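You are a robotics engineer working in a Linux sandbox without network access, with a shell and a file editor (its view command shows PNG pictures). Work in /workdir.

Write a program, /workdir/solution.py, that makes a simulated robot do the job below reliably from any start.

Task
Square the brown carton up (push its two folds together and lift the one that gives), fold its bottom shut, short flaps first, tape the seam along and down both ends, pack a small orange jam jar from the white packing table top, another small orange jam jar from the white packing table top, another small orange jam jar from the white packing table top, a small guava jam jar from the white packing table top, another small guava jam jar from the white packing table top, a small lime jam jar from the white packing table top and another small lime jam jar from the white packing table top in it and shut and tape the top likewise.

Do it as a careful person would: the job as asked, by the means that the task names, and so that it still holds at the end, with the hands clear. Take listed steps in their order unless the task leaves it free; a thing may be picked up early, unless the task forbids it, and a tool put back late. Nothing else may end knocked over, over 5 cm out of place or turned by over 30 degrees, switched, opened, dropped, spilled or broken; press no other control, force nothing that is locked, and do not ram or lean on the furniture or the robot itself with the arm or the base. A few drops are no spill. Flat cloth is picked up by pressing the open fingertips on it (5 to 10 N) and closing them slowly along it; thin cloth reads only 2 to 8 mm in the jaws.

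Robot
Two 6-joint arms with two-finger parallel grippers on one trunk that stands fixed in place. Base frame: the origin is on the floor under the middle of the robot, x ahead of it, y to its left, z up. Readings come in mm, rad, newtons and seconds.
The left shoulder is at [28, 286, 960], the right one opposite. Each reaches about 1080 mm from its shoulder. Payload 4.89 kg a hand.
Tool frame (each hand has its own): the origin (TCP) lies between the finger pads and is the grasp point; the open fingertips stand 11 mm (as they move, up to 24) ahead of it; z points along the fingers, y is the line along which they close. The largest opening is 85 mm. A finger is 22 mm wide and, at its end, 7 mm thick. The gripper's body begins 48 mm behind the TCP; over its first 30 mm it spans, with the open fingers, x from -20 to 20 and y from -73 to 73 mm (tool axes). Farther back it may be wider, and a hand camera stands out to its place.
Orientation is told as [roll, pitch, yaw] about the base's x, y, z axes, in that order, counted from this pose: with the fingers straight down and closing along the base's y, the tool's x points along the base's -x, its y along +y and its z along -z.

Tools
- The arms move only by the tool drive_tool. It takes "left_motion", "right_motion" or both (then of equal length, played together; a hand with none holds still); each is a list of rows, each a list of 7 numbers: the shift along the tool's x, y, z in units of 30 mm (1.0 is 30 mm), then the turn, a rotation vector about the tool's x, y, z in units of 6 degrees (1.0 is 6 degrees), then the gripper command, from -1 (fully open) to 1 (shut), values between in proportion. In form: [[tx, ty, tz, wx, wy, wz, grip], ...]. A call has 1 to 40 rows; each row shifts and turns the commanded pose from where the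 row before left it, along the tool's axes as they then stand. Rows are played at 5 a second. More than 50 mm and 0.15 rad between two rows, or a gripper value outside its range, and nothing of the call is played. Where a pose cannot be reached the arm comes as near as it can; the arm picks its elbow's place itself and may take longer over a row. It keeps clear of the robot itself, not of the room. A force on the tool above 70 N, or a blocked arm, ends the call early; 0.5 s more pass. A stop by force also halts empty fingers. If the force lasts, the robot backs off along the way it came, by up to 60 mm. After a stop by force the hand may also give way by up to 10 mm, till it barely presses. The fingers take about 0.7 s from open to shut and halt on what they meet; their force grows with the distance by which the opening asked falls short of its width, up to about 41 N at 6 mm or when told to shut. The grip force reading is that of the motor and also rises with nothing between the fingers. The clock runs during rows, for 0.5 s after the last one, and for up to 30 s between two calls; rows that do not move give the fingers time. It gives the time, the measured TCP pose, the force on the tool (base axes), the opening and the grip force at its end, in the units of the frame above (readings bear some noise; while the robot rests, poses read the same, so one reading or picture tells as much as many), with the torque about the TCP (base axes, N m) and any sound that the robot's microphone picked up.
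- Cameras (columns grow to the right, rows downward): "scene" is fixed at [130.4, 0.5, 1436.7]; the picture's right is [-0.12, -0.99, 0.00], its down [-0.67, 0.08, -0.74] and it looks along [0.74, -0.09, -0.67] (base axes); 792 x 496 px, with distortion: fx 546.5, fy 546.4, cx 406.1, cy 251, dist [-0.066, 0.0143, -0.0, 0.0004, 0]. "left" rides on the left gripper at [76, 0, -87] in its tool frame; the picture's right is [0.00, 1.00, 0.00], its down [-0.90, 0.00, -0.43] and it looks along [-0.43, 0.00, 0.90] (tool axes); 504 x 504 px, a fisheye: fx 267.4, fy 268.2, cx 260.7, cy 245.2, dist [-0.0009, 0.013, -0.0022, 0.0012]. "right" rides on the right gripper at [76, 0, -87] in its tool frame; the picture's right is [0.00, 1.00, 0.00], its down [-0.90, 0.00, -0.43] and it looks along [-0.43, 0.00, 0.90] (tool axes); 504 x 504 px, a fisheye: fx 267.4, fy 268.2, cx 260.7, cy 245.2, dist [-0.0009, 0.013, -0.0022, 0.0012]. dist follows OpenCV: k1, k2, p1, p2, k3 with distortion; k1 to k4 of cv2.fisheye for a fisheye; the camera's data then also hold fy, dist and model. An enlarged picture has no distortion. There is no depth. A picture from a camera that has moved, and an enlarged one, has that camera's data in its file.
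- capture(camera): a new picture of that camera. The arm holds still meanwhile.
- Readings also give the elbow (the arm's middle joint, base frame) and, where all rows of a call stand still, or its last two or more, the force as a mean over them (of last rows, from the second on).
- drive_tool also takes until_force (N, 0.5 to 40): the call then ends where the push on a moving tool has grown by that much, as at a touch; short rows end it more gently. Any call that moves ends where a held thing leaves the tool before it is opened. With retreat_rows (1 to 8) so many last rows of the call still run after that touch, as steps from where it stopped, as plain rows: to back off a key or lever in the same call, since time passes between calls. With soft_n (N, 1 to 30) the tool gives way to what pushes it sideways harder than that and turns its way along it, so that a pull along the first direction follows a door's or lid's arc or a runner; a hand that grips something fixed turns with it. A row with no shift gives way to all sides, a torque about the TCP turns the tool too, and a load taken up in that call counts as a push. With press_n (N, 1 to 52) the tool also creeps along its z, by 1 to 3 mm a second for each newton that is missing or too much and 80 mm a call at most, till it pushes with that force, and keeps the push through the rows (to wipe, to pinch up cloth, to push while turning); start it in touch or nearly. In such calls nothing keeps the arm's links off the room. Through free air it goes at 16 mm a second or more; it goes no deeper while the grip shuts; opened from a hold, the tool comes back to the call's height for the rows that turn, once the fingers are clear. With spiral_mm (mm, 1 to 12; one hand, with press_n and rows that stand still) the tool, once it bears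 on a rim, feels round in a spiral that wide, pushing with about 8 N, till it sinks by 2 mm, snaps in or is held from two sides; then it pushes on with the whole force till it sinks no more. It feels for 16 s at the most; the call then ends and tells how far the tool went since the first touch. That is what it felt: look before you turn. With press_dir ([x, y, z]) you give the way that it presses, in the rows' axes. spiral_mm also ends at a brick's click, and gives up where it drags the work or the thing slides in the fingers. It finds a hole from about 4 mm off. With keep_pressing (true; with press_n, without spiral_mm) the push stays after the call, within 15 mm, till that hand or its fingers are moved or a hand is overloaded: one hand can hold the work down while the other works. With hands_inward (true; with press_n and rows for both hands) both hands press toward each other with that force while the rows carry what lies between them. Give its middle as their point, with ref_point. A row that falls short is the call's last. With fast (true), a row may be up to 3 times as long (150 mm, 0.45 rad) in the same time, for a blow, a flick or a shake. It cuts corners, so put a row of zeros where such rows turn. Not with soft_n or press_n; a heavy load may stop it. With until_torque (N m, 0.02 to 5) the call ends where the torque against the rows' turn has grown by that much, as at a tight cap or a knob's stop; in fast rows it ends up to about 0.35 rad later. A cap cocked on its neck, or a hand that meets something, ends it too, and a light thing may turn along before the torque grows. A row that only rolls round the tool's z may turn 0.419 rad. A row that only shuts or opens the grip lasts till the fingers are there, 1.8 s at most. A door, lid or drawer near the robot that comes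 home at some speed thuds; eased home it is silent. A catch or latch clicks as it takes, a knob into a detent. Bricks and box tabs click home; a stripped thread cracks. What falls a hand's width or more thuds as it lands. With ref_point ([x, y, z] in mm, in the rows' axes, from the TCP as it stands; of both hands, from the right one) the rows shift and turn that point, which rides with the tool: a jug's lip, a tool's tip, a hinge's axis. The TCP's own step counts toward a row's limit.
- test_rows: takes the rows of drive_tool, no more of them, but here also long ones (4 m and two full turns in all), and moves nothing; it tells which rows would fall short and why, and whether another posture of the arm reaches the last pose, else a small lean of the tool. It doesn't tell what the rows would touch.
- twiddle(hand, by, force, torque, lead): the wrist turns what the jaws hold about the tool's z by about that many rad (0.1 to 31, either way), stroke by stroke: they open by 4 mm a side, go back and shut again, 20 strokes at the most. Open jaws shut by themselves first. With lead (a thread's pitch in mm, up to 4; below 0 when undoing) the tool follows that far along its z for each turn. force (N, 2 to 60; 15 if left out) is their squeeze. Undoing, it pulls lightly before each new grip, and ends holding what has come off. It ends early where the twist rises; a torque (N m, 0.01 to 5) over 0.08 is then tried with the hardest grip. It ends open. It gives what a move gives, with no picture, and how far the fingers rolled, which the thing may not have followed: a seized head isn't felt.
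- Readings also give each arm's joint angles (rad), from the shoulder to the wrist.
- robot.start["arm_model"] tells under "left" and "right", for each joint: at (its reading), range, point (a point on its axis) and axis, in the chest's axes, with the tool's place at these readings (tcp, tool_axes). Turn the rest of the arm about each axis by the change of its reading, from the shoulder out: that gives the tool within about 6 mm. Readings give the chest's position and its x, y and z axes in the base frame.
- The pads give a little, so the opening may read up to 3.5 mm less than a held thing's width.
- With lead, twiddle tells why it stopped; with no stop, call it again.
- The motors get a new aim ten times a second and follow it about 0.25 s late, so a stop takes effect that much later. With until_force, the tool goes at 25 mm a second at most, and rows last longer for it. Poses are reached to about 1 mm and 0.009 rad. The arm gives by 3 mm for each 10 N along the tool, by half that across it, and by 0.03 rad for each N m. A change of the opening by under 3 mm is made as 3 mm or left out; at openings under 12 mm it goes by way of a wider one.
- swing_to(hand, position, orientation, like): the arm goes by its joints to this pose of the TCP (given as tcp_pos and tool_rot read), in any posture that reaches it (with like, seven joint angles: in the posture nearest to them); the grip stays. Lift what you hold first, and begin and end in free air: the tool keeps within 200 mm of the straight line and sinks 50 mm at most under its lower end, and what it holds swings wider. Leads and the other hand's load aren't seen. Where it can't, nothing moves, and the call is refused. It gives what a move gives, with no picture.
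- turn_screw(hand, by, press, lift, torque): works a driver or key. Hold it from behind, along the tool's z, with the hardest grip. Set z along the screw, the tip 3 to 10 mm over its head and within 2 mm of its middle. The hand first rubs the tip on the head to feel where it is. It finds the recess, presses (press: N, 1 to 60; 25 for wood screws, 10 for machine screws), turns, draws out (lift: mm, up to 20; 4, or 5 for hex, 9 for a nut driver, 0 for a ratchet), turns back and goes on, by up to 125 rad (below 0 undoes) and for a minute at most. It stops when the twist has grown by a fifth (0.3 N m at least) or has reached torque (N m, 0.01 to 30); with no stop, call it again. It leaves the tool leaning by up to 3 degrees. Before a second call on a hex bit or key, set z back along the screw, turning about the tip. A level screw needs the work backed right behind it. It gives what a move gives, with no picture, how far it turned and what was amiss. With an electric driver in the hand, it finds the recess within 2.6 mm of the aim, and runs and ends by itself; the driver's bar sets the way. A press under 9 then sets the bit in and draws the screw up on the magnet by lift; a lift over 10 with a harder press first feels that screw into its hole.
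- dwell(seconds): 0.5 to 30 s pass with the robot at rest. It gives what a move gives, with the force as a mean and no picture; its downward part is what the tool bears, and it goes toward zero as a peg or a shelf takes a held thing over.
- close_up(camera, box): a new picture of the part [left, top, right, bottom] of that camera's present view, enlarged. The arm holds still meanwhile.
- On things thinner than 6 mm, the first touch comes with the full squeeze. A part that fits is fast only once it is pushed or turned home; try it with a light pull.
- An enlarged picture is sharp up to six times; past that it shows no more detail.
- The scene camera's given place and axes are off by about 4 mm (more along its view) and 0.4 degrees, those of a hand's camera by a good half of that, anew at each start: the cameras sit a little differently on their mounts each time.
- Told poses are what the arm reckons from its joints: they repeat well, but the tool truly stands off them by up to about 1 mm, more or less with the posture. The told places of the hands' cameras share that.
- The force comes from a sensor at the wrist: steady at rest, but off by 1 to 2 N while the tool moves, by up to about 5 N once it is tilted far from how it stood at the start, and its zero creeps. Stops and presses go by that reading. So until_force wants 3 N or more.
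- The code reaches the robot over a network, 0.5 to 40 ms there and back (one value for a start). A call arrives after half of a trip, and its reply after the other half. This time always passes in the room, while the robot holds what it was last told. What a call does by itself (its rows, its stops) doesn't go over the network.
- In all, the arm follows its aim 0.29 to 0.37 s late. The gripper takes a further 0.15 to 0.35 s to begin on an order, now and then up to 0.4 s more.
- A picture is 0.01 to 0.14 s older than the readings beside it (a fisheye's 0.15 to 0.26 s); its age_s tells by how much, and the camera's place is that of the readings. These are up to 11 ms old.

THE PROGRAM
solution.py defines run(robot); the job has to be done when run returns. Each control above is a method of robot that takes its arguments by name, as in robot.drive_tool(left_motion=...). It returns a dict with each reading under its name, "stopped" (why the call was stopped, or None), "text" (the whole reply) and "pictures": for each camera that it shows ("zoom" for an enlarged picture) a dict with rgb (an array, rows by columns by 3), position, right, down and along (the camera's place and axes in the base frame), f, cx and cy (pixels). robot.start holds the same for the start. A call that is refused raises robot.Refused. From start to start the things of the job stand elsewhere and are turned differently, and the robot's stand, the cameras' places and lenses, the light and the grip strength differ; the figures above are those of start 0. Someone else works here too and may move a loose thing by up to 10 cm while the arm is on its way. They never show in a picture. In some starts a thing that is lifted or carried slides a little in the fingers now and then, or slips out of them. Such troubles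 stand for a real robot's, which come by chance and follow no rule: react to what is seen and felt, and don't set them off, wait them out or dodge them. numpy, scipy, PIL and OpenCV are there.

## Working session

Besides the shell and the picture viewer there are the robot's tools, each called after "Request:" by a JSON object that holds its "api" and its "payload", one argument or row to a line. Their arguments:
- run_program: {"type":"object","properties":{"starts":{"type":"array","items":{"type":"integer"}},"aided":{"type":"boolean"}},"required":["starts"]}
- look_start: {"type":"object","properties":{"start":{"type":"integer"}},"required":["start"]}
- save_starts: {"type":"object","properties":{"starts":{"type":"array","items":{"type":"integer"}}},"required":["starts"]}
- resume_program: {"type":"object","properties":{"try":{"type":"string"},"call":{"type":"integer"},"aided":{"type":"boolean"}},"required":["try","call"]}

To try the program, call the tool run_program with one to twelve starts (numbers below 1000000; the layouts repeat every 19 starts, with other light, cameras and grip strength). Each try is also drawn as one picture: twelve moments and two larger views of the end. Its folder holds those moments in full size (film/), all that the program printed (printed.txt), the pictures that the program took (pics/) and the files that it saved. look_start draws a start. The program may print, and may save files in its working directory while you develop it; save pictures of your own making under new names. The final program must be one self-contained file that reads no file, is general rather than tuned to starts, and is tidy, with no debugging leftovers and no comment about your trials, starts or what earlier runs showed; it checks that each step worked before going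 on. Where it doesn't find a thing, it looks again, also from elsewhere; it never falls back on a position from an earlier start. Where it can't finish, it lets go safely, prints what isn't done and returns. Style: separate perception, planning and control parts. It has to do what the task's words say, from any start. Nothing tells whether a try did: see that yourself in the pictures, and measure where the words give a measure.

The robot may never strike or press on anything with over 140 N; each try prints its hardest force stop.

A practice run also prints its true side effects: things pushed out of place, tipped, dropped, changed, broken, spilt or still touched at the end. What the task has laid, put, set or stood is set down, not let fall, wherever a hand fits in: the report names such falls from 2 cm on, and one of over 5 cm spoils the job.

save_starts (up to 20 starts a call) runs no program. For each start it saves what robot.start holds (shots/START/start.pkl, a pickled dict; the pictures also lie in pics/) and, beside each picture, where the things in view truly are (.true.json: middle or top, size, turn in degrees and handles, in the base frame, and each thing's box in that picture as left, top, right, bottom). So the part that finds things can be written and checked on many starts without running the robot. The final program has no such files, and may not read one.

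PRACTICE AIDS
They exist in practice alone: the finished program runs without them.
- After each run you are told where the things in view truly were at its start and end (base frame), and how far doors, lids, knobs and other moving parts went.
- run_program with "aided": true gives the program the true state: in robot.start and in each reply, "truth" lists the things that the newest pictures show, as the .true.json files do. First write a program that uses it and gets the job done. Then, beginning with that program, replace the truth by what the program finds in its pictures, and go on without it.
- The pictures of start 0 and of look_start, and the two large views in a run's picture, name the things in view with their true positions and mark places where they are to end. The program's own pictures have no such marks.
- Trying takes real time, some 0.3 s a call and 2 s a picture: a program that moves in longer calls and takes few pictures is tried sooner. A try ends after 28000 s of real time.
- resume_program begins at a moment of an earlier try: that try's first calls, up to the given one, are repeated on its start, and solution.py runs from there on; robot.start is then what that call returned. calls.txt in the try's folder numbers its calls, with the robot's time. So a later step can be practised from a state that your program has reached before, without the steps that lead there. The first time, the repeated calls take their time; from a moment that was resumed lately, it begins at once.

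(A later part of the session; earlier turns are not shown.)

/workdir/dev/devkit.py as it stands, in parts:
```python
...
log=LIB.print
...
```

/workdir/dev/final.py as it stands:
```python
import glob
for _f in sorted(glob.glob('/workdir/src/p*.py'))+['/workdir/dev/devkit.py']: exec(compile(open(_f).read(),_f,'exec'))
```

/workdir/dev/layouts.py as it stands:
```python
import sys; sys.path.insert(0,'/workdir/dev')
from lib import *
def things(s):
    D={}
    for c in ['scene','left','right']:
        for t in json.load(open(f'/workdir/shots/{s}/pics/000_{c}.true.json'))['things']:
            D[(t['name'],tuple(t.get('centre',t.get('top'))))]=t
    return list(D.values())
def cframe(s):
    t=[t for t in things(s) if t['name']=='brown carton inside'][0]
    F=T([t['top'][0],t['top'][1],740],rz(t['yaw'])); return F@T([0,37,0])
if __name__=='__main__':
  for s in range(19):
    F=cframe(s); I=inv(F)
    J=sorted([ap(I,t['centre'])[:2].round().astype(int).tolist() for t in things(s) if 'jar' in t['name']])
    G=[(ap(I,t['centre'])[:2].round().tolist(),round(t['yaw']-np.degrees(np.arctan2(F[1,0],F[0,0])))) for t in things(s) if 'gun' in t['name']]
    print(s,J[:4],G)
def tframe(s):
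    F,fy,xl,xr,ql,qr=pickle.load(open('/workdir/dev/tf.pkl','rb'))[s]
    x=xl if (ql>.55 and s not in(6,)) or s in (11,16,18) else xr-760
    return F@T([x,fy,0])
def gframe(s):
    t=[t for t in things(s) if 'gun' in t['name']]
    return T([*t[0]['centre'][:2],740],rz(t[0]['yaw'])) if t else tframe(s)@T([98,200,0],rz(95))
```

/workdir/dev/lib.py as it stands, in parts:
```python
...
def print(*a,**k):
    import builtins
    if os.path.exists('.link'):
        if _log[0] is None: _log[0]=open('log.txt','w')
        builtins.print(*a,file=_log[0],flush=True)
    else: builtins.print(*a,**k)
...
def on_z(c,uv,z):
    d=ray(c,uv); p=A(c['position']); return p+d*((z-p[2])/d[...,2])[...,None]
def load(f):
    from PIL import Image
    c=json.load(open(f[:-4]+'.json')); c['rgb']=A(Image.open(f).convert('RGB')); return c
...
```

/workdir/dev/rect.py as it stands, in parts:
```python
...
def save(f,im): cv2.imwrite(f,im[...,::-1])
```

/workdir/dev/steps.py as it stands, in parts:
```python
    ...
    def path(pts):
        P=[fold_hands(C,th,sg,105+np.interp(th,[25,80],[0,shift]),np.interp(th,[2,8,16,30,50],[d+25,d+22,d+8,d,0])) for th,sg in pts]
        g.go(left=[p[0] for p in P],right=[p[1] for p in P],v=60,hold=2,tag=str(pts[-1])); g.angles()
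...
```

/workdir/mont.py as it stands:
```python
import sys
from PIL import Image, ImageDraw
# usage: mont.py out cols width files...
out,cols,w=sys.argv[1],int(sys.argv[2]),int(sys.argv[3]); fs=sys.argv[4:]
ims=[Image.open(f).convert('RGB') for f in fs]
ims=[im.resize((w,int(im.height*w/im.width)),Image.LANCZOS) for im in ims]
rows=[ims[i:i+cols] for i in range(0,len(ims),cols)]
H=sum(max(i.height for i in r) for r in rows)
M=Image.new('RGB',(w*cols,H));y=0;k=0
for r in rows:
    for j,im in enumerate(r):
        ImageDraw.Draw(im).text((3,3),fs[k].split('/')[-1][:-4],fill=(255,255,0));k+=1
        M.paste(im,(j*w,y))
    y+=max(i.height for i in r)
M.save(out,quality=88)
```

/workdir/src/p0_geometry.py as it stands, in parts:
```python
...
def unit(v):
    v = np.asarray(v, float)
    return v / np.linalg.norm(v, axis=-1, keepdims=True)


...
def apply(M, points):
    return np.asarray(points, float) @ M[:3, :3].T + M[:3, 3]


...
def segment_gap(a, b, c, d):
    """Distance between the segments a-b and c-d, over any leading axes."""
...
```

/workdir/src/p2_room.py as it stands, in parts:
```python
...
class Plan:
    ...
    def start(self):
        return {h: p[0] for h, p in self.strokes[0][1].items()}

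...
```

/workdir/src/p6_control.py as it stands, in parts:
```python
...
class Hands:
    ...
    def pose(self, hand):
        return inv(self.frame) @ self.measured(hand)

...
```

Request:
{"api": "resume_program", "payload": {
  "try": "036_start12",
  "call": 281,
  "aided": true
}}

```text
start 12: the program ran to its end; ended at 588 s after 28 calls; force stops 0; side effects: parcel front top is still touched; parcel gun is still touched; picture: runs/039_start12/film.png
truly, at the start (base frame, mm): brown carton middle [582.0, 14.0, 742.0], turned -35.0 degrees; small orange jam jar middle [832.0, -280.0, 766.0], turned -36.0 degrees; brown carton inside top [560.0, -16.0, 813.0], turned -35.0 degrees; small orange jam jar middle [811.0, -145.0, 766.0], turned -53.0 degrees; small orange jam jar middle [767.0, -218.0, 766.0], turned -56.0 degrees; small guava jam jar middle [903.0, -209.0, 766.0], turned -46.0 degrees; small guava jam jar middle [848.0, -90.0, 766.0], turned -47.0 degrees; small lime jam jar middle [899.0, -42.0, 766.0], turned -34.0 degrees; small lime jam jar middle [975.0, -122.0, 766.0], turned -31.0 degrees; brown carton back bottom flap middle [650.0, -131.0, 751.0], turned to 0.0 degrees (shut 90.0, open 0.0); red tape gun middle [492.0, 234.0, 769.0], turned 50.0 degrees; brown carton left top flap middle [596.0, 96.0, 748.0], turned to 0.0 degrees (shut 90.0, open 0.0); brown carton front top flap middle [627.0, 78.0, 742.0], turned to 0.0 degrees (shut 90.0, open 0.0); brown carton left wall middle [553.0, 34.0, 748.0], turned to 2.0 degrees (shut 90.0, open 0.0); brown carton back wall middle [696.0, -67.0, 751.0], turned to 178.0 degrees (shut 90.0, open 0.0); brown carton front bottom flap middle [536.0, -50.0, 742.0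], turned to 0.0 degrees (shut 90.0, open 0.0)
truly, at the end (base frame, mm): brown carton middle [646.0, 7.0, 785.0], turned -115.0 degrees; brown carton front top flap middle [614.0, 22.0, 828.0], turned to 90.3 degrees (shut 90.0, open 0.0); red tape gun middle [631.0, 139.0, 982.0], turned -107.0 degrees; brown carton left top flap middle [611.0, 101.0, 824.0], turned to 90.0 degrees (shut 90.0, open 0.0); brown carton right top flap middle [551.0, -28.0, 824.0], turned to 90.0 degrees (shut 90.0, open 0.0); brown carton back top flap middle [548.0, 51.0, 828.0], turned to 90.3 degrees (shut 90.0, open 0.0); brown carton front bottom flap middle [614.0, 22.0, 742.0], turned to 90.0 degrees (shut 90.0, open 0.0); brown carton left wall middle [625.0, 134.0, 785.0], turned to 89.5 degrees (shut 90.0, open 0.0); brown carton right wall middle [536.0, -60.0, 785.0], turned to 89.5 degrees (shut 90.0, open 0.0); brown carton back bottom flap middle [548.0, 51.0, 742.0], turned to 90.0 degrees (shut 90.0, open 0.0); brown carton back wall middle [515.0, 66.0, 785.0], turned to 90.5 degrees (shut 90.0, open 0.0); carton leaflet middle [927.0, 168.0, 873.0], turned -39.0 degrees
truly, parts that move: brown carton back bottom flap turns from 90 (shut) to 0 (open) degrees: 0 at the start, 0 to 90 on the way, 90 at the end; brown carton left top flap turns from 90 (shut) to 0 (open) degrees: 0 at the start, 0 to 90 on the way, 90 at the end; brown carton front top flap turns from 90 (shut) to 0 (open) degrees: 0 at the start, 0 to 90.3 on the way, 90.3 at the end; brown carton left wall turns from 90 (shut) to 0 (open) degrees: 2 at the start, 2 to 89.5 on the way, 89.5 at the end; brown carton back wall turns from 90 (shut) to 0 (open) degrees: 178 at the start, 90.5 to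 178 on the way, 90.5 at the end; brown carton front bottom flap turns from 90 (shut) to 0 (open) degrees: 0 at the start, 0 to 90 on the way, 90 at the end; brown carton back top flap turns from 90 (shut) to 0 (open) degrees: 90.3 at the start, 89.9 to 90.3 on the way, 90.3 at the end; brown carton right top flap turns from 90 (shut) to 0 (open) degrees: 90 at the start, 90 to 90 on the way, 90 at the end
```

```bash
cd /workdir; W=300 ./lg 24 ; ./mz 2 800 1:-1
```

```text
/workdir/runs/039_start12
[283] t=552 reach L p[113.5 158.   33.3] f[0.3 0.7 0.4] g54.7 R p[287.8 169.4 111.8] f[ 0.8  2.3 13. ] g50.4
[284] t=554 grip L p[113.2 157.6  33.6] f[0.3 0.4 1. ] g22.1 R p[287.8 169.4 111.8] f[-0.   2.4 13.1] g50.4
[-44.9 -17.3  33.6]
[285] t=556 lift L p[113.  157.9 143.5] f[ 0.1  0.8 -4.3] g22.1 R p[287.8 169.5 111.8] f[ 1.   1.6 13. ] g50.4
[286] t=560  L p[360.4 -67.1 256.3] f[-0.7  1.1 -7.5] g22.1 R p[287.8 169.5 111.8] f[-0.6  1.1 14.3] g50.4
[287] t=561 near L p[348.9 -33.8 231.1] f[-0.8  1.1 -8.2] g22.1 R p[287.8 169.5 111.8] f[ 0.6  1.6 13.2] g50.4
[288] t=563 on L p[342.8 -18.3 234.4] f[ 0.6 -2.5 -8.5] g22.1 R p[287.8 169.5 111.8] f[ 0.4  2.2 13.2] g50.4 heard: rip
[289] t=570 up L p[293.  118.5 272.5] f[-0.6 -0.2 -2.3] g22.1 R p[287.8 169.5 111.8] f[ 0.6  2.1 12.6] g50.4 heard: rip, rip, rip
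[290] t=571 aside L p[293.2 118.7 272.5] f[-0.4 -0.1 -2.2] g22.1 R p[287.9 168.6 118.4] f[0.4 2.  1.2] g49.9
[291] t=573 aside L p[293.1 118.4 273.7] f[0.2 0.2 0.7] g22.1 R p[359.2 144.9 131.3] f[1.1 1.8 1.5] g49.9
[292] t=575 aside L p[293.  118.2 273.8] f[0.2 0.4 0.3] g22.1 R p[359.4 144.7 111.2] f[-0.2  0.6 14.5] g50.4
[293] t=576 x -72 L p[287.3 131.5 273.5] f[-0.9 -0.5  0.1] g22.1 R p[359.4 144.7 111.2] f[-0.3  1.  14.6] g50.4
[294] t=577 x -57 L p[282.5 145.7 274. ] f[-0.6 -0.2 -1. ] g22.1 R p[359.4 144.7 111.2] f[-0.3  0.6 14.4] g50.4
       c[365.  146.6  45. ] yaw-70 tilt90 bw=90.5 bbf=90.0 lw=89.5 rw=89.5 btf=89.9 ftf=90.3 ltf=90.0 rtf=90.0
[297] t=579 x -42 L p[278.2 158.2 272.2] f[ 1.8 -5.8 -6.2] g22.1 R p[359.2 145.  111.1] f[-1.1  1.8 14.2] g49.9
[298] t=580 x -27 L p[272.6 172.1 272. ] f[ 0.1 -5.4 -6. ] g22.4 R p[358.9 146.2 110.9] f[-1.8  4.2 13.4] g50.4
       c[365.  146.6  45. ] yaw-70 tilt90 bw=90.5 bbf=90.0 fbf=90.0 lw=89.5 rw=89.5 btf=89.9 ftf=90.3 ltf=90.0 rtf=90.0
[301] t=581 x -12 L p[268. 186. 273.] f[ 1.8 -5.7 -5. ] g22.4 R p[358.5 148.1 110.9] f[-2.3  9.5 11.3] g51.5
[302] t=582 x 3 L p[261.9 202.4 273.8] f[-0.6 -0.1 -1.3] g22.1 R p[359.4 145.6 111. ] f[-0.6  1.9 13. ] g50.9
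       c[365.  146.6  45. ] yaw-70 tilt90 bw=90.5 bbf=90.0 fbf=90.0 lw=89.5 rw=89.5 btf=89.9 ftf=90.3 ltf=90.0 rtf=90.0
[305] t=584 x 18 L p[256.8 215.4 273.4] f[ 0.5 -2.5 -3.5] g22.1 R p[359.3 145.6 111. ] f[-1.4  2.3 12.8] g50.9 heard: snap
[306] t=585 x 33 L p[249.9 233.6 272.2] f[-1.1 -0.1 -0.2] g22.1 R p[359.  146.6 111.3] f[-0.7  5.5 12.6] g51.2 heard: rip
[307] t=587 x 48 L p[243.9 251.4 270.4] f[-0.7 -0.  -2.4] g22.1 R p[359.  146.6 111.3] f[-1.3  5.2 12.7] g51.2
[308] t=588 x 63 L p[237.3 269.  268.1] f[-0.6 -0.6 -0.4] g22.1 R p[359.  146.6 111.3] f[-0.8  5.4 12.6] g51.2 heard: rip
['363_zoom.png', '364_right.png', '367_zoom.png', '368_right.png', '371_zoom.png', '372_right.png']
```

View /workdir/view/m.png

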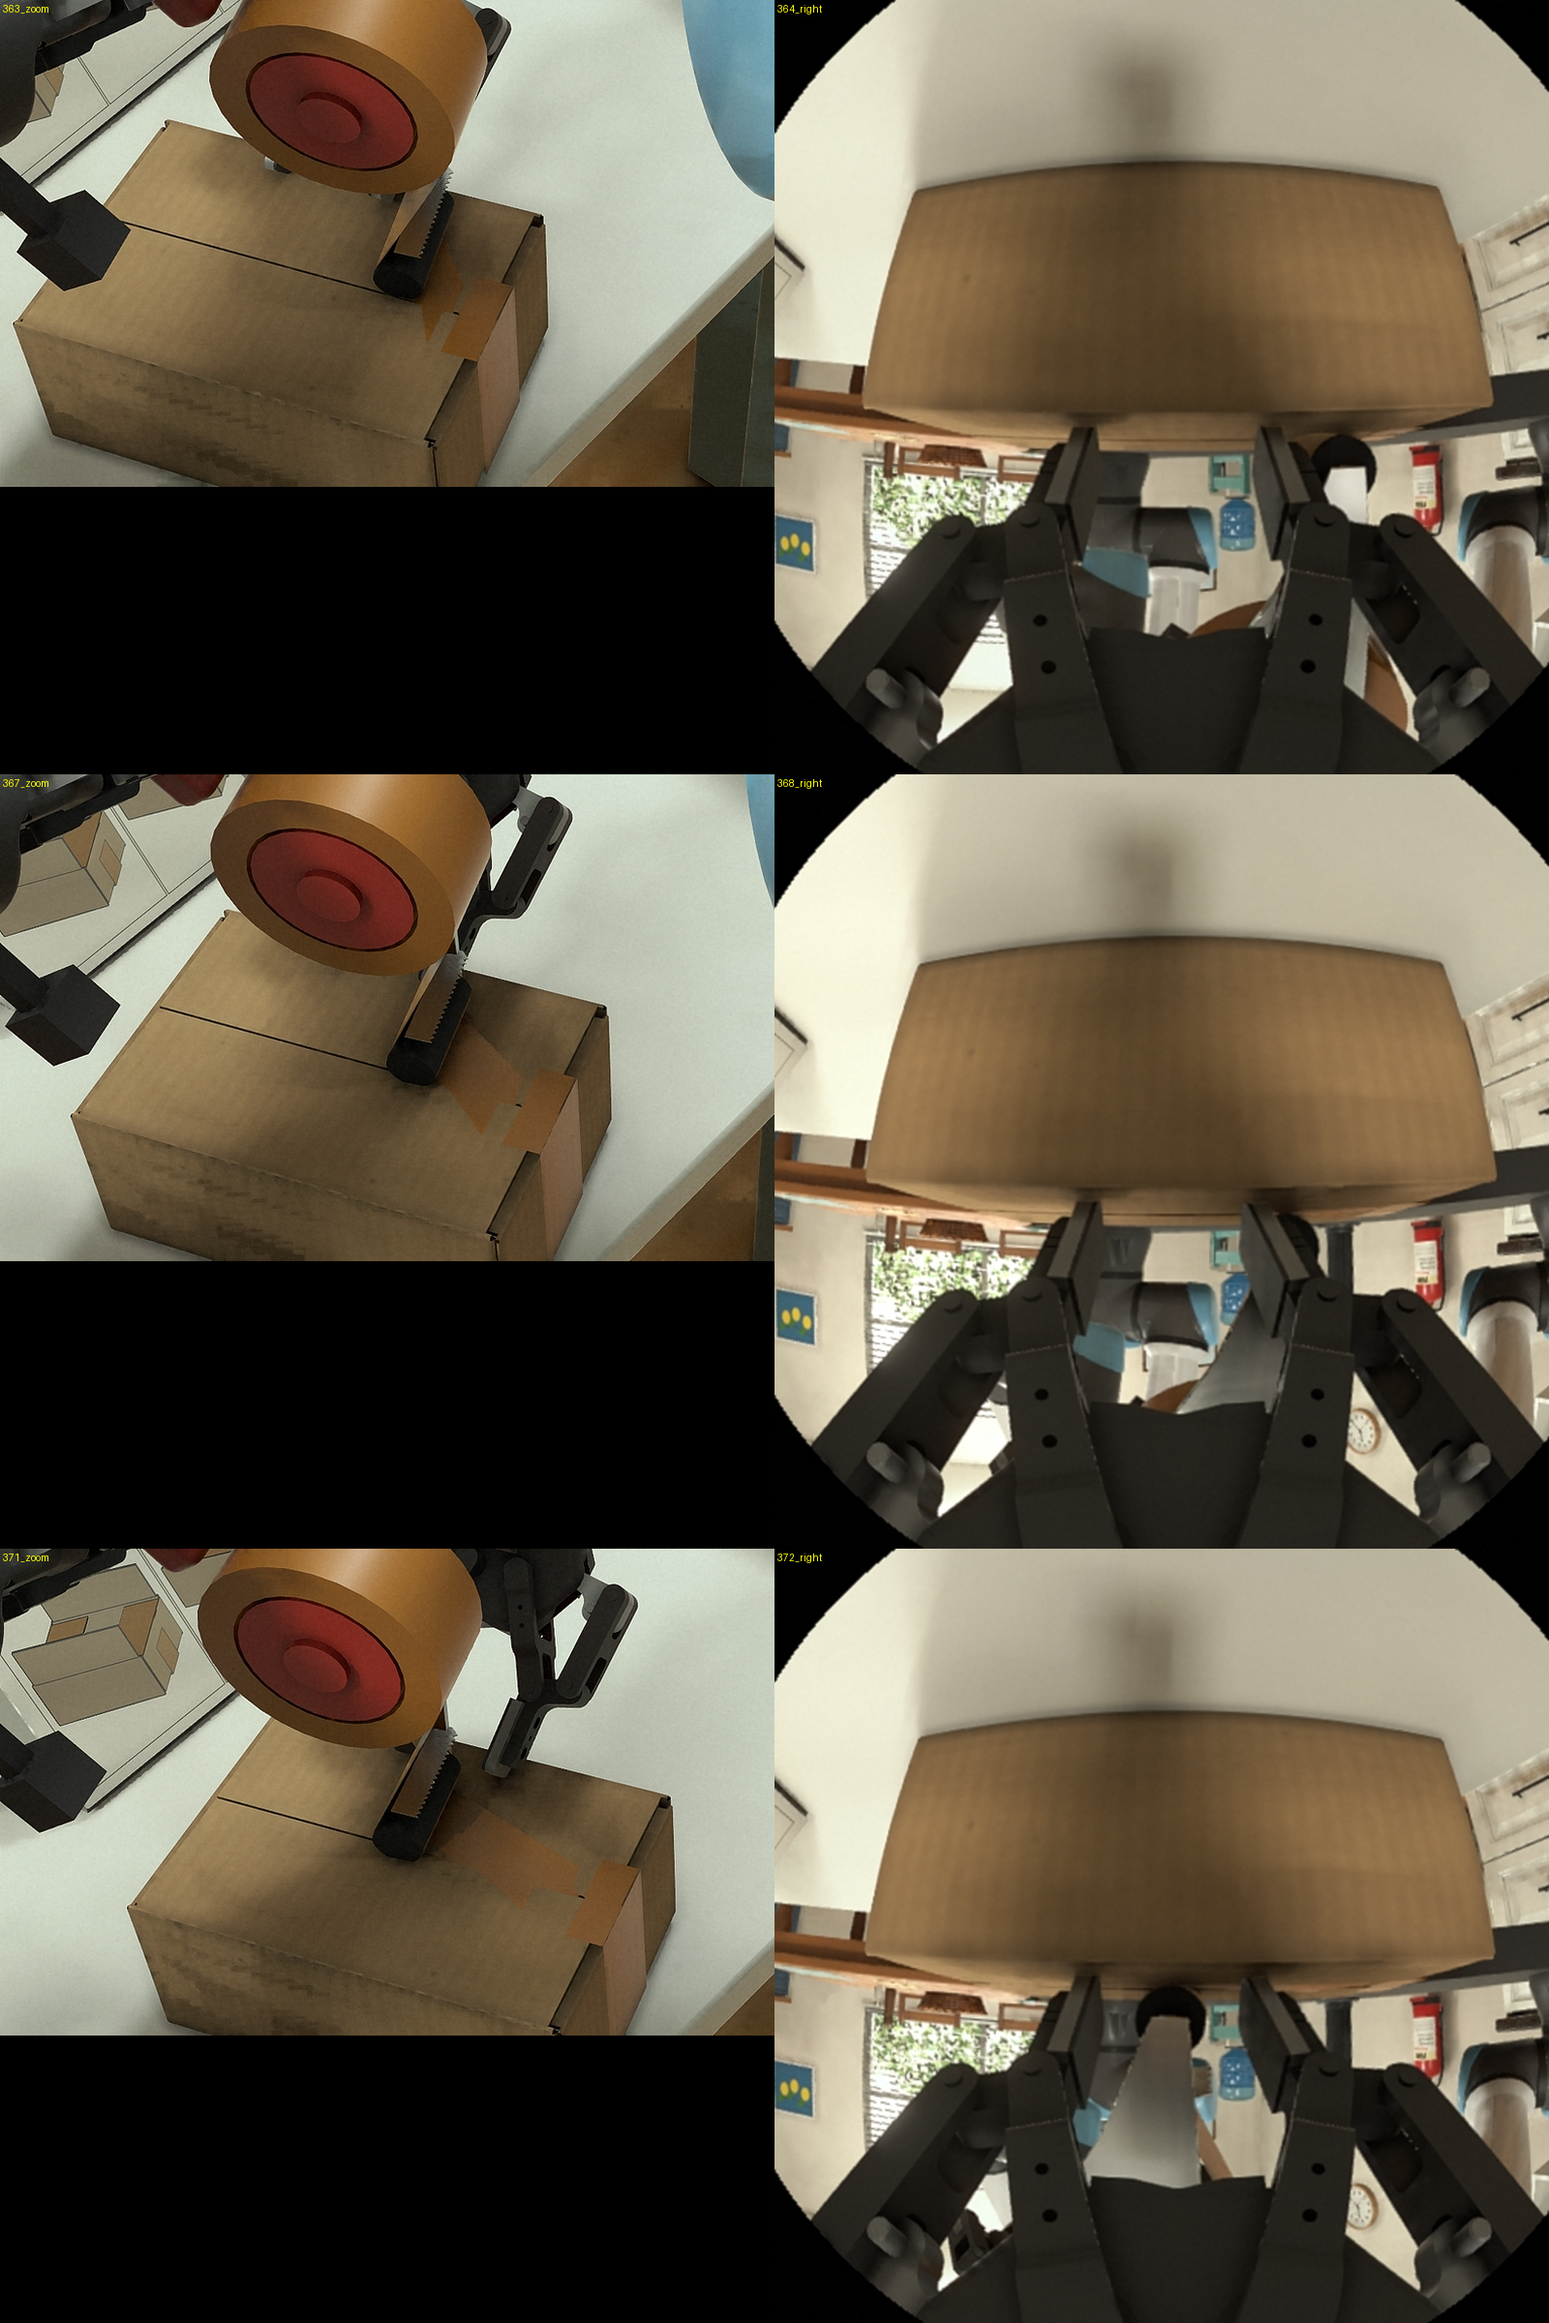

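```bash
cd /workdir && cat > /tmp/a.py <<'E'
import sys; sys.path.insert(0,'/workdir/dev')
from final import *
F=LY.tframe(12); top=pose((297.5,122.1,83.75),rz(110)); K=F@top
def at(f,uv,z):
    c=LIB.load(f); return apply(inv(K),LIB.on_z(c,uv,740+83.75+z))
k=792/784
for f,uv,s0,s1 in (('039_start12/pics/363_zoom.png',(402,283),(133,226),(380,289)),('039_start12/pics/367_zoom.png',(417,1079-784),(163,1020-784),(392,1082-784)),('039_start12/pics/371_zoom.png',(402,1864-1568),(222,1820-1568),(378,1862-1568))):
    f='runs/'+f; print(at(f,np.array(uv)*k,17.75),at(f,np.array(s0)*k,5.75),at(f,np.array(s1)*k,5.75))
print(at('runs/038_start12/pics/358_zoom.png',np.array((977-600,210))*792/600,17.75))
H=pickle.load(open('runs/039_start12/state2.pkl','rb')); M=H[308][0]['left']
print(apply(inv(M),(631,139,982)),apply(inv(GUN_GRIPS[0]),(0,0,29)), apply(inv(K),(631,139,982)))
print(inv(K)@M)
E
python3 /tmp/a.py; python3 mont.py view/m.png 3 600 runs/038_start12/pics/352_left.png runs/038_start12/pics/368_left.png runs/027_start12/pics/108_left.png
```

```text
[-54.8  -5.9  17.8] [89.5 -4.3  5.8] [-41.4  -8.3   5.8]
[-32.8  -1.7  17.8] [105.4  -3.5   5.8] [-16.9  -5.2   5.8]
[ 4.6  1.6 17.8] [105.2  -3.5   5.8] [22.1 -4.8  5.8]
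[-81.9  13.8  17.8]
[ 41.2 -20.5  22.5] [ 40.9 -17.8  19.1] [113.3  -2.4 158.2]
[[ -0.6   0.8  -0.2 158.3]
 [  0.3   0.   -0.9   4.6]
 [ -0.7  -0.6  -0.3 181.8]
 [  0.    0.    0.    1. ]]
```

View /workdir/view/m.png

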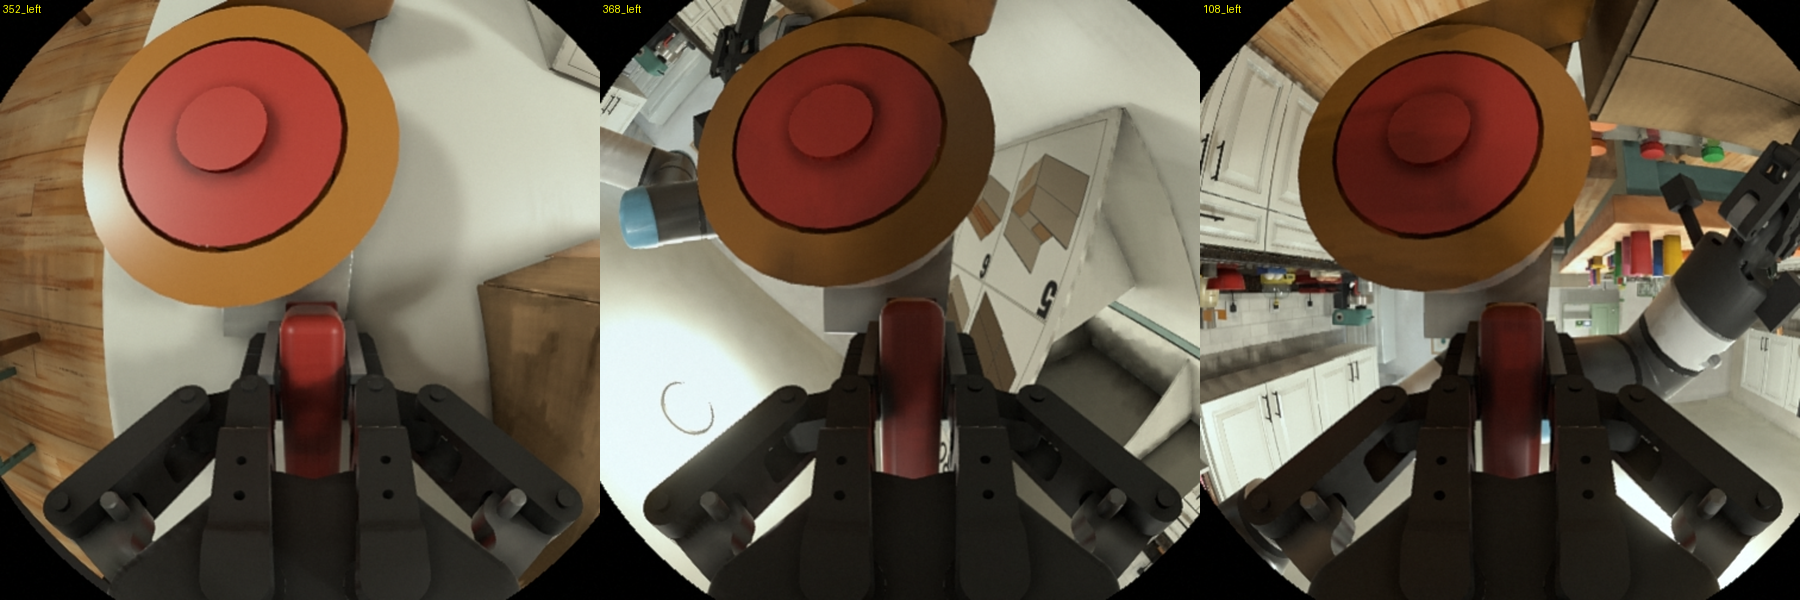

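```bash
cd /workdir && cat runs/037_start12/pics/350_left.json | head -c 900; echo; python3 - <<'E'
import pickle
d=pickle.load(open('shots/3/start.pkl','rb'))
print(d.keys()); print({k:v for k,v in d['pictures']['left'].items() if k!='rgb'}); print({k:v for k,v in d['pictures']['scene'].items() if k!='rgb'})
import numpy as np
for s in range(19):
    d=pickle.load(open(f'shots/{s}/start.pkl','rb')); print(s,np.round(d['left_tcp_pos']),np.round(d['left_tool_rot'],2),np.round(d['right_tcp_pos']),np.round(d['right_tool_rot'],2),np.round(d['pictures']['scene']['position']),np.round(d['pictures']['scene']['along'],2),round(d['pictures']['scene']['f']),d['pictures']['scene']['rgb'].shape,round(d['pictures']['left']['f']),np.round(d['chest position']))
E
python3 mont.py view/m.png 6 330 $(for s in 0 3 6 8 13 17; do echo shots/$s/pics/000_scene.png; done) $(for s in 0 3 6 8 13 17; do echo shots/$s/pics/000_left.png; done) $(for s in 0 3 6 8 13 17; do echo shots/$s/pics/000_right.png; done)
```

```text
{"position": [480.9, 198.3, 965.1], "right": [0.7669, -0.6418, -0.0023], "down": [-0.6384, -0.7633, 0.0986], "along": [-0.065, -0.0741, -0.9951], "f": 267.4, "cx": 260.7, "cy": 245.2, "fy": 268.2, "dist": [-0.0009, 0.013, -0.0022, 0.0012], "model": "fisheye", "age_s": 0.256}
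dict_keys(['stopped', 'text', 'time', 'left_tcp_pos', 'left_tool_rot', 'left_contact_force', 'left_ft_torque', 'left_finger_gap', 'left_finger_force', 'left_joint angles', 'left_elbow', 'right_tcp_pos', 'right_tool_rot', 'right_contact_force', 'right_ft_torque', 'right_finger_gap', 'right_finger_force', 'right_joint angles', 'right_elbow', 'chest position', 'chest axes', 'pictures', 'arm_model'])
{'position': array([ 601.6,  437.9, 1103. ]), 'right': array([0.e+00, 1.e+00, 7.e-04]), 'down': array([ 9.021e-01, -3.000e-04,  4.317e-01]), 'along': array([ 4.317e-01,  6.000e-04, -9.021e-01]), 'f': 267.4, 'cx': 260.7, 'cy': 245.2, 'fy': 268.2, 'dist': array([-0.0009,  0.013 , -0.0022,  0.0012]), 'model': 'fisheye', 'age_s': 0.241}
{'position': array([ -29.4,   56.2, 1893.2]), 'right': array([ 0.029 , -0.9996,  0.    ]), 'down': array([-0.797 , -0.0231, -0.6035]), 'along': array([ 0.6033,  0.0175, -0.7973]), 'f': 632.7, 'cx': 406.1, 'cy': 251.0, 'fy': 632.5, 'dist': array([-0.066 ,  0.0143, -0.    ,  0.0004,  0.    ]), 'model': 'radial', 'age_s': 0.087}
0 [ 576.  160. 1041.] [ 0. -0.  0.] [ 672. -316.  980.] [0. 0. 0.] [ 130.    0. 1437.] [ 0.74 -0.09 -0.67] 546 (496, 792, 3) 267 [  0.   0. 960.]
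1 [623.  47. 996.] [-0.  0.  0.] [ 485. -387. 1020.] [0. 0. 0.] [ 758. -887. 1858.] [-0.04  0.57 -0.82] 633 (496, 792, 3) 267 [ -0.   0. 960.]
2 [ 525.  196. 1036.] [-0.  0.  0.] [ 569. -310. 1015.] [ 0.  0. -0.] [ 794. -675. 1872.] [-0.11  0.57 -0.82] 633 (496, 792, 3) 267 [  0.  -0. 960.]
3 [ 678.  439. 1017.] [0. 0. 0.] [ 672. -225. 1027.] [0. 0. 0.] [ -29.   56. 1893.] [ 0.6   0.02 -0.8 ] 633 (496, 792, 3) 267 [  0.  -0. 960.]
4 [ 714.  304. 1019.] [0. 0. 0.] [ 515. -221. 1041.] [0. 0. 0.] [ 742. -536. 1562.] [-0.03  0.58 -0.81] 613 (496, 792, 3) 267 [ -0.  -0. 960.]
5 [ 684.  314. 1042.] [0. 0. 0.] [ 670. -237. 1061.] [ 0.  0. -0.] [ -60.  106. 1878.] [ 0.59 -0.09 -0.8 ] 633 (496, 792, 3) 267 [  0.   0. 960.]
6 [ 712.  320. 1009.] [0. 0. 0.] [ 550. -337. 1080.] [0. 0. 0.] [  966. -1020.  1630.] [-0.2   0.77 -0.6 ] 633 (496, 792, 3) 267 [  0.   0. 960.]
7 [ 649.  354. 1074.] [0. 0. 0.] [ 679. -260. 1060.] [-0.  0. -0.] [ -65.  165. 1335.] [ 0.84 -0.13 -0.53] 575 (496, 792, 3) 267 [  0.   0. 960.]
8 [559. -28. 977.] [0. 0. 0.] [ 208. -914. 1052.] [0. 0. 0.] [  26.  143. 1594.] [ 0.37 -0.56 -0.75] 561 (496, 792, 3) 267 [ -0.   0. 960.]
9 [ 602.  142. 1068.] [ 0.  0. -0.] [ 566. -371. 1059.] [0. 0. 0.] [ -78.  141. 1414.] [ 0.74 -0.24 -0.63] 528 (496, 792, 3) 267 [ -0.   0. 960.]
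10 [ 655.  377. 1016.] [ 0. -0. -0.] [ 592. -178. 1011.] [-0.  0. -0.] [ 135.  165. 1568.] [ 0.57 -0.14 -0.81] 534 (496, 792, 3) 267 [  0.   0. 960.]
11 [581. 139. 987.] [ 0. -0.  0.] [ 631. -322. 1041.] [ 0.  0. -0.] [ 786. -950. 1652.] [-0.15  0.74 -0.65] 633 (496, 792, 3) 267 [  0.   0. 960.]
12 [ 620.  203. 1058.] [ 0. -0.  0.] [ 597. -338.  977.] [0. 0. 0.] [  24.  -57. 1453.] [ 0.73 -0.07 -0.67] 556 (496, 792, 3) 267 [  0.   0. 960.]
13 [621.  -1. 990.] [-0. -0. -0.] [ 207. -924.  994.] [0. 0. 0.] [ -40.  325. 1952.] [ 0.33 -0.54 -0.77] 633 (496, 792, 3) 267 [ -0.   0. 960.]
14 [ 547.  122. 1078.] [0. 0. 0.] [ 630. -346.  986.] [ 0.  0. -0.] [ 920. -617. 1476.] [-0.32  0.66 -0.68] 597 (496, 792, 3) 267 [  0.   0. 960.]
15 [ 703.  328. 1012.] [0. 0. 0.] [ 705. -380. 1000.] [ 0. -0.  0.] [ 123.  114. 1597.] [ 0.52 -0.13 -0.84] 518 (496, 792, 3) 267 [ -0.  -0. 960.]
16 [554. -87. 974.] [0. 0. 0.] [ 458. -616. 1056.] [ 0. -0.  0.] [ -31. -973. 1360.] [ 0.46  0.67 -0.58] 633 (496, 792, 3) 267 [ -0.   0. 960.]
17 [621. 258. 972.] [0. 0. 0.] [ 526. -193. 1033.] [0. 0. 0.] [ -12.   20. 1313.] [ 0.86 -0.01 -0.51] 620 (496, 792, 3) 267 [ -0.  -0. 960.]
18 [ 560.  -31. 1082.] [0. 0. 0.] [ 208. -916. 1081.] [0. 0. 0.] [ -74.  223. 1498.] [ 0.39 -0.64 -0.66] 571 (496, 792, 3) 267 [ -0.   0. 960.]
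```

View /workdir/view/m.png

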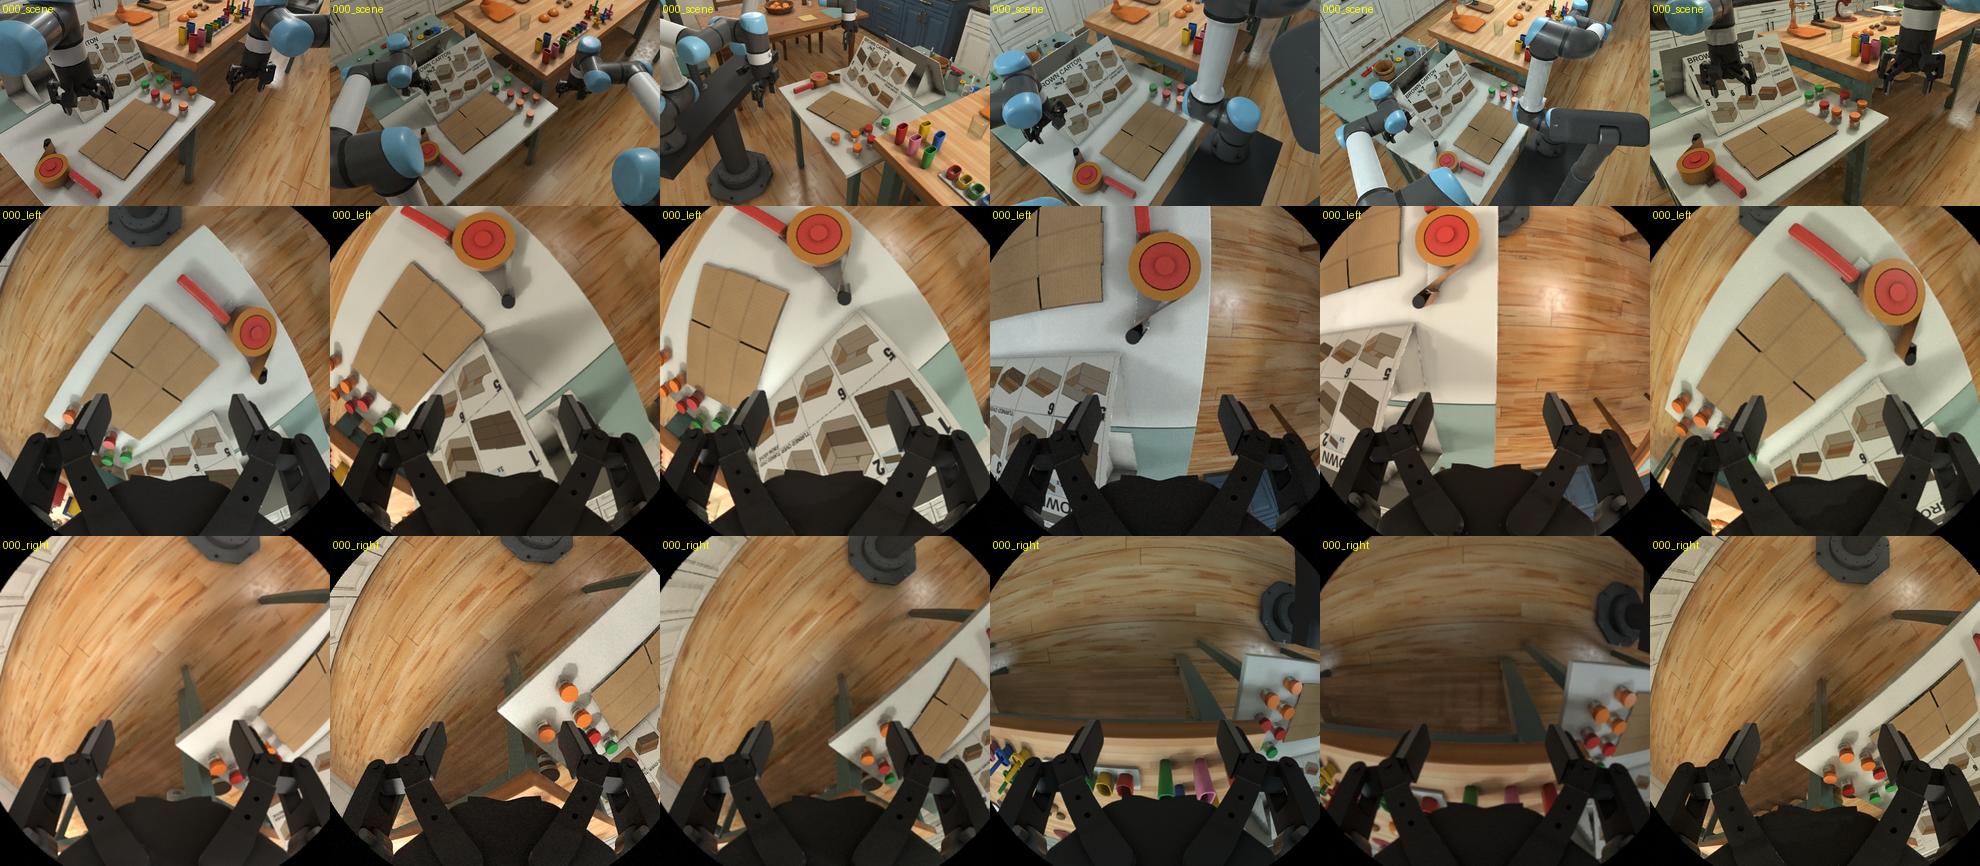

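```bash
cd /workdir && cat > src/p5a_views.py <<'E'


# ----------------------------------------------------------------------------
# Perception: pictures, and fitting a model's edges to them
# ----------------------------------------------------------------------------

class View:
    """One picture and its camera; points are given in the work frame."""

    def __init__(self, picture, frame):
        axes = np.c_[picture['right'], picture['down'], picture['along']]
        self.pose = inv(frame) @ pose(picture['position'], axes)
        self.focal, self.centre = vec(picture['f'], picture.get('fy', picture['f'])), vec(picture['cx'], picture['cy'])
        self.fisheye, self.dist = picture.get('model') == 'fisheye', picture.get('dist', np.zeros(5))
        self.rgb = cv2.GaussianBlur(picture['rgb'].astype(np.float32), (0, 0), 0.7)
        self.clear = np.ones(self.rgb.shape[:2], np.uint8)
        if self.fisheye:
            rows, columns = np.indices(self.clear.shape)
            self.clear[np.hypot(columns - self.centre[0], rows - self.centre[1]) > 1.08 * self.focal[0]] = 0

    @property
    def place(self):
        return self.pose[:3, 3]

    def project(self, points):
        p, k = apply(inv(self.pose), points), self.dist
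        radius = np.hypot(p[..., 0], p[..., 1]) + 1e-9
        angle = np.arctan2(radius, p[..., 2])
        if self.fisheye:
            bent = angle * np.polyval([k[3], k[2], k[1], k[0], 1], angle ** 2)
        else:
            bent = np.tan(np.minimum(angle, 1.0))
            bent = bent * np.polyval([k[4], k[1], k[0], 1], bent ** 2)
        return self.centre + self.focal * p[..., :2] * (bent / radius)[..., None]

    def rays(self, pixels):
        flat = (np.asarray(pixels, float) - self.centre) / self.focal
        bent = np.linalg.norm(flat, axis=-1, keepdims=True) + 1e-9
        angles = np.linspace(0, 1.5 if self.fisheye else 1.0, 600)
        table = self.project(apply(self.pose, np.c_[np.sin(angles), 0 * angles, np.cos(angles)]))
        angle = np.interp(bent, (table[:, 0] - self.centre[0]) / self.focal[0], angles)
        return np.concatenate([flat / bent * np.sin(angle), np.cos(angle)], -1) @ self.pose[:3, :3].T

    def on_level(self, pixels, z):
        rays = self.rays(pixels)
        return self.place + rays * ((z - self.place[2]) / np.minimum(rays[..., 2:], -1e-3))

    def lookup(self, image, pixels):
        """The nearest pixels of an image of this picture's size; 0 outside."""
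        column, row = np.moveaxis(np.rint(pixels).astype(int), -1, 0)
        inside = (column >= 0) & (row >= 0) & (column < image.shape[1]) & (row < image.shape[0])
        return image[row * inside, column * inside] * inside

    def colours(self, pixels):
        flat = np.float32(pixels).reshape(len(pixels), -1, 2)
        return cv2.remap(self.rgb, flat, None, cv2.INTER_LINEAR).reshape(*pixels.shape[:-1], 3)

    def hide(self, ends, radii):
        """Leave out what these capsules cover."""
        rays = self.rays(np.stack(np.indices(self.clear.shape)[::-1], -1)[2::4, 2::4])
        covered = np.zeros(rays.shape[:2], bool)
        for (a, b), radius in zip(ends, radii):
            covered |= segment_gap(self.place, self.place + 2000 * rays, a, b) < radius
        self.clear[cv2.resize(np.uint8(covered), self.clear.shape[::-1], interpolation=cv2.INTER_NEAREST) > 0] = 0


def line(a, b, step=10.0, margin=4.0):
    """A straight edge as short pieces, each a pair of points."""
    a, b = np.asarray(a, float), np.asarray(b, float)
    length = np.linalg.norm(b - a)
    at = np.linspace(margin, length - margin, max(2, int(round(length / step))))[:, None, None] + [[-0.5], [0.5]]
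    return a + at * (b - a) / length


def circle(centre, radius, count=36):
    angles = np.linspace(0, 360, count, endpoint=False)[:, None] + [-1, 1]
    return vec(*centre) + radius * np.stack([cos(angles), sin(angles), 0 * angles], -1)


def find_edges(view, pieces, reach):
    """The strongest colour step across each piece, within reach pixels: its place, normal and strength."""
    ends = view.project(pieces)
    middle, along = ends.mean(1), unit(ends[:, 1] - ends[:, 0] + 1e-9)
    normal = along[:, ::-1] * (1, -1)
    offsets = np.arange(-reach - 1, reach + 1.01, 0.5)
    across = middle[:, None] + offsets[:, None] * normal[:, None]
    colours = np.log(view.colours(across[:, :, None] + np.arange(-2, 3)[:, None] * along[:, None, None]).mean(2) + 12)
    step = colours[:, 4:] - colours[:, :-4]
    grey = step.mean(-1)
    strength = np.hypot(grey, 2 * np.linalg.norm(step - grey[..., None], axis=-1))
    peaks = np.where((strength[:, 1:-1] >= strength[:, 2:]) & (strength[:, 1:-1] >= strength[:, :-2]), strength[:, 1:-1], 0)
    best = 1 + np.argmax(np.sqrt(peaks) * np.exp(-0.5 * (offsets[3:-3] / reach) ** 2), 1)
    low, peak, high = (strength[np.arange(len(best)), best + k] for k in (-1, 0, 1))
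    found = offsets[best + 2] + np.clip(0.25 * (low - high) / np.minimum(low - 2 * peak + high, -1e-6), -0.25, 0.25)
    in_view = view.lookup(view.clear, across[:, ::2]).all(1)
    return middle + found[:, None] * normal, normal, np.where(in_view, peak * peaks.any(1), -1)


def fit_edges(views, model, start, spread, reaches):
    """Fit a model's numbers, known to about spread, so that its edges lie on those of the pictures.

    model(x) gives the pieces of its edges; model(x, eye) tells which of them show from there.
    Returns the numbers and, for each picture and piece, 1 if it was found, 0 if not and nan if it is not in view."""
    x, start = np.array(start, float), np.array(start, float)
    for reach in reaches:
        pieces, sights = model(x), []
        for view in views:
            pixels, normal, strength = find_edges(view, pieces, reach)
            shown = model(x, view.place) & (strength >= 0)
            sights.append((view, shown, pixels, normal, shown * np.clip((strength - 0.03) / 0.1, 0, 1)))

        def misses(x):
            middles = model(x).mean(1)
            return np.array([((view.project(middles) - pixels) * normal).sum(1) for view, _, pixels, normal, _ in sights])

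        weight = np.array([s[4] for s in sights])
        for scale in (reach / 2, reach / 4, reach / 6):
            miss = misses(x)
            slope = np.stack([(misses(x + 0.01 * d) - miss).ravel() * 100 for d in np.diag(spread)], 1)
            w = (weight / (1 + (miss / max(scale, 0.6)) ** 2) ** 2).ravel()
            x -= spread * np.linalg.solve(slope.T * w @ slope + np.eye(len(x)), slope.T * w @ miss.ravel() + (x - start) / spread)
    return x, np.where([s[1] for s in sights], (np.abs(misses(x)) < 1.5) & (weight > 0.1), np.nan)
E
cat >> dev/devkit.py <<'E'
def draw(view,pieces,ok=None,scale=2,crop=None,gain=1.2,im=None):
    if im is None: im=cv2.resize(np.clip(view.rgb*gain,0,255).astype(np.uint8),None,fx=scale,fy=scale,interpolation=cv2.INTER_CUBIC)
    uv=(view.project(pieces.mean(1))+.5)*scale-.5
    for i,p in enumerate(uv):
        if ok is not None and np.isnan(ok[i]): continue
        cv2.circle(im,tuple(np.round(p*16).astype(int).clip(-99999,99999).tolist()),22,(0,255,255) if ok is None else (0,255,0) if ok[i] else (255,0,255),-1,cv2.LINE_AA,4)
    if crop: im=im[crop[1]*scale:crop[3]*scale,crop[0]*scale:crop[2]*scale]
    return im
def sheet(ims,cols,out='/workdir/view/m.png',width=None):
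    from PIL import Image
    if width: ims=[cv2.resize(i,(width,int(i.shape[0]*width/i.shape[1])),interpolation=cv2.INTER_AREA) for i in ims]
    h=max(i.shape[0] for i in ims); w=max(i.shape[1] for i in ims); rows=-(-len(ims)//cols); M=np.zeros((rows*h,cols*w,3),np.uint8)
    for k,i in enumerate(ims): M[k//cols*h:k//cols*h+i.shape[0],k%cols*w:k%cols*w+i.shape[1]]=i
    Image.fromarray(M).save(out)
E
cat > /tmp/a.py <<'E'
import sys; sys.path.insert(0,'/workdir/dev')
from final import *
np.set_printoptions(precision=2)
G=pose((491.2,238.4,740),rz(50))
V=[View(LIB.load(f'runs/037_start12/pics/{n}_left.png'),G) for n in (350,353)]
def model(x,eye=None):
    P=np.concatenate([circle((x[0],x[1],x[2]),x[3]),circle((x[0],x[1],x[2]),x[4]),circle((x[0],x[1],x[2]),x[5]),circle((x[0],x[1],x[6]),x[7])])
    return P if eye is None else np.ones(len(P),bool)
x0=[36,11,53,52,38,36,58,14]
x,ok=fit_edges(V,model,x0,vec(3,3,3,2,2,2,2,2),(10,6,4,2,1.5)); print(x,np.nanmean(ok,1))
sheet([draw(v,model(x),o,crop=(0,0,400,400)) for v,o in zip(V,ok)],2)
E
python3 /tmp/a.py
```

```text
[35.56  9.21 51.83 52.59 36.65 36.64 55.64 13.69] [0.96 0.99]
```

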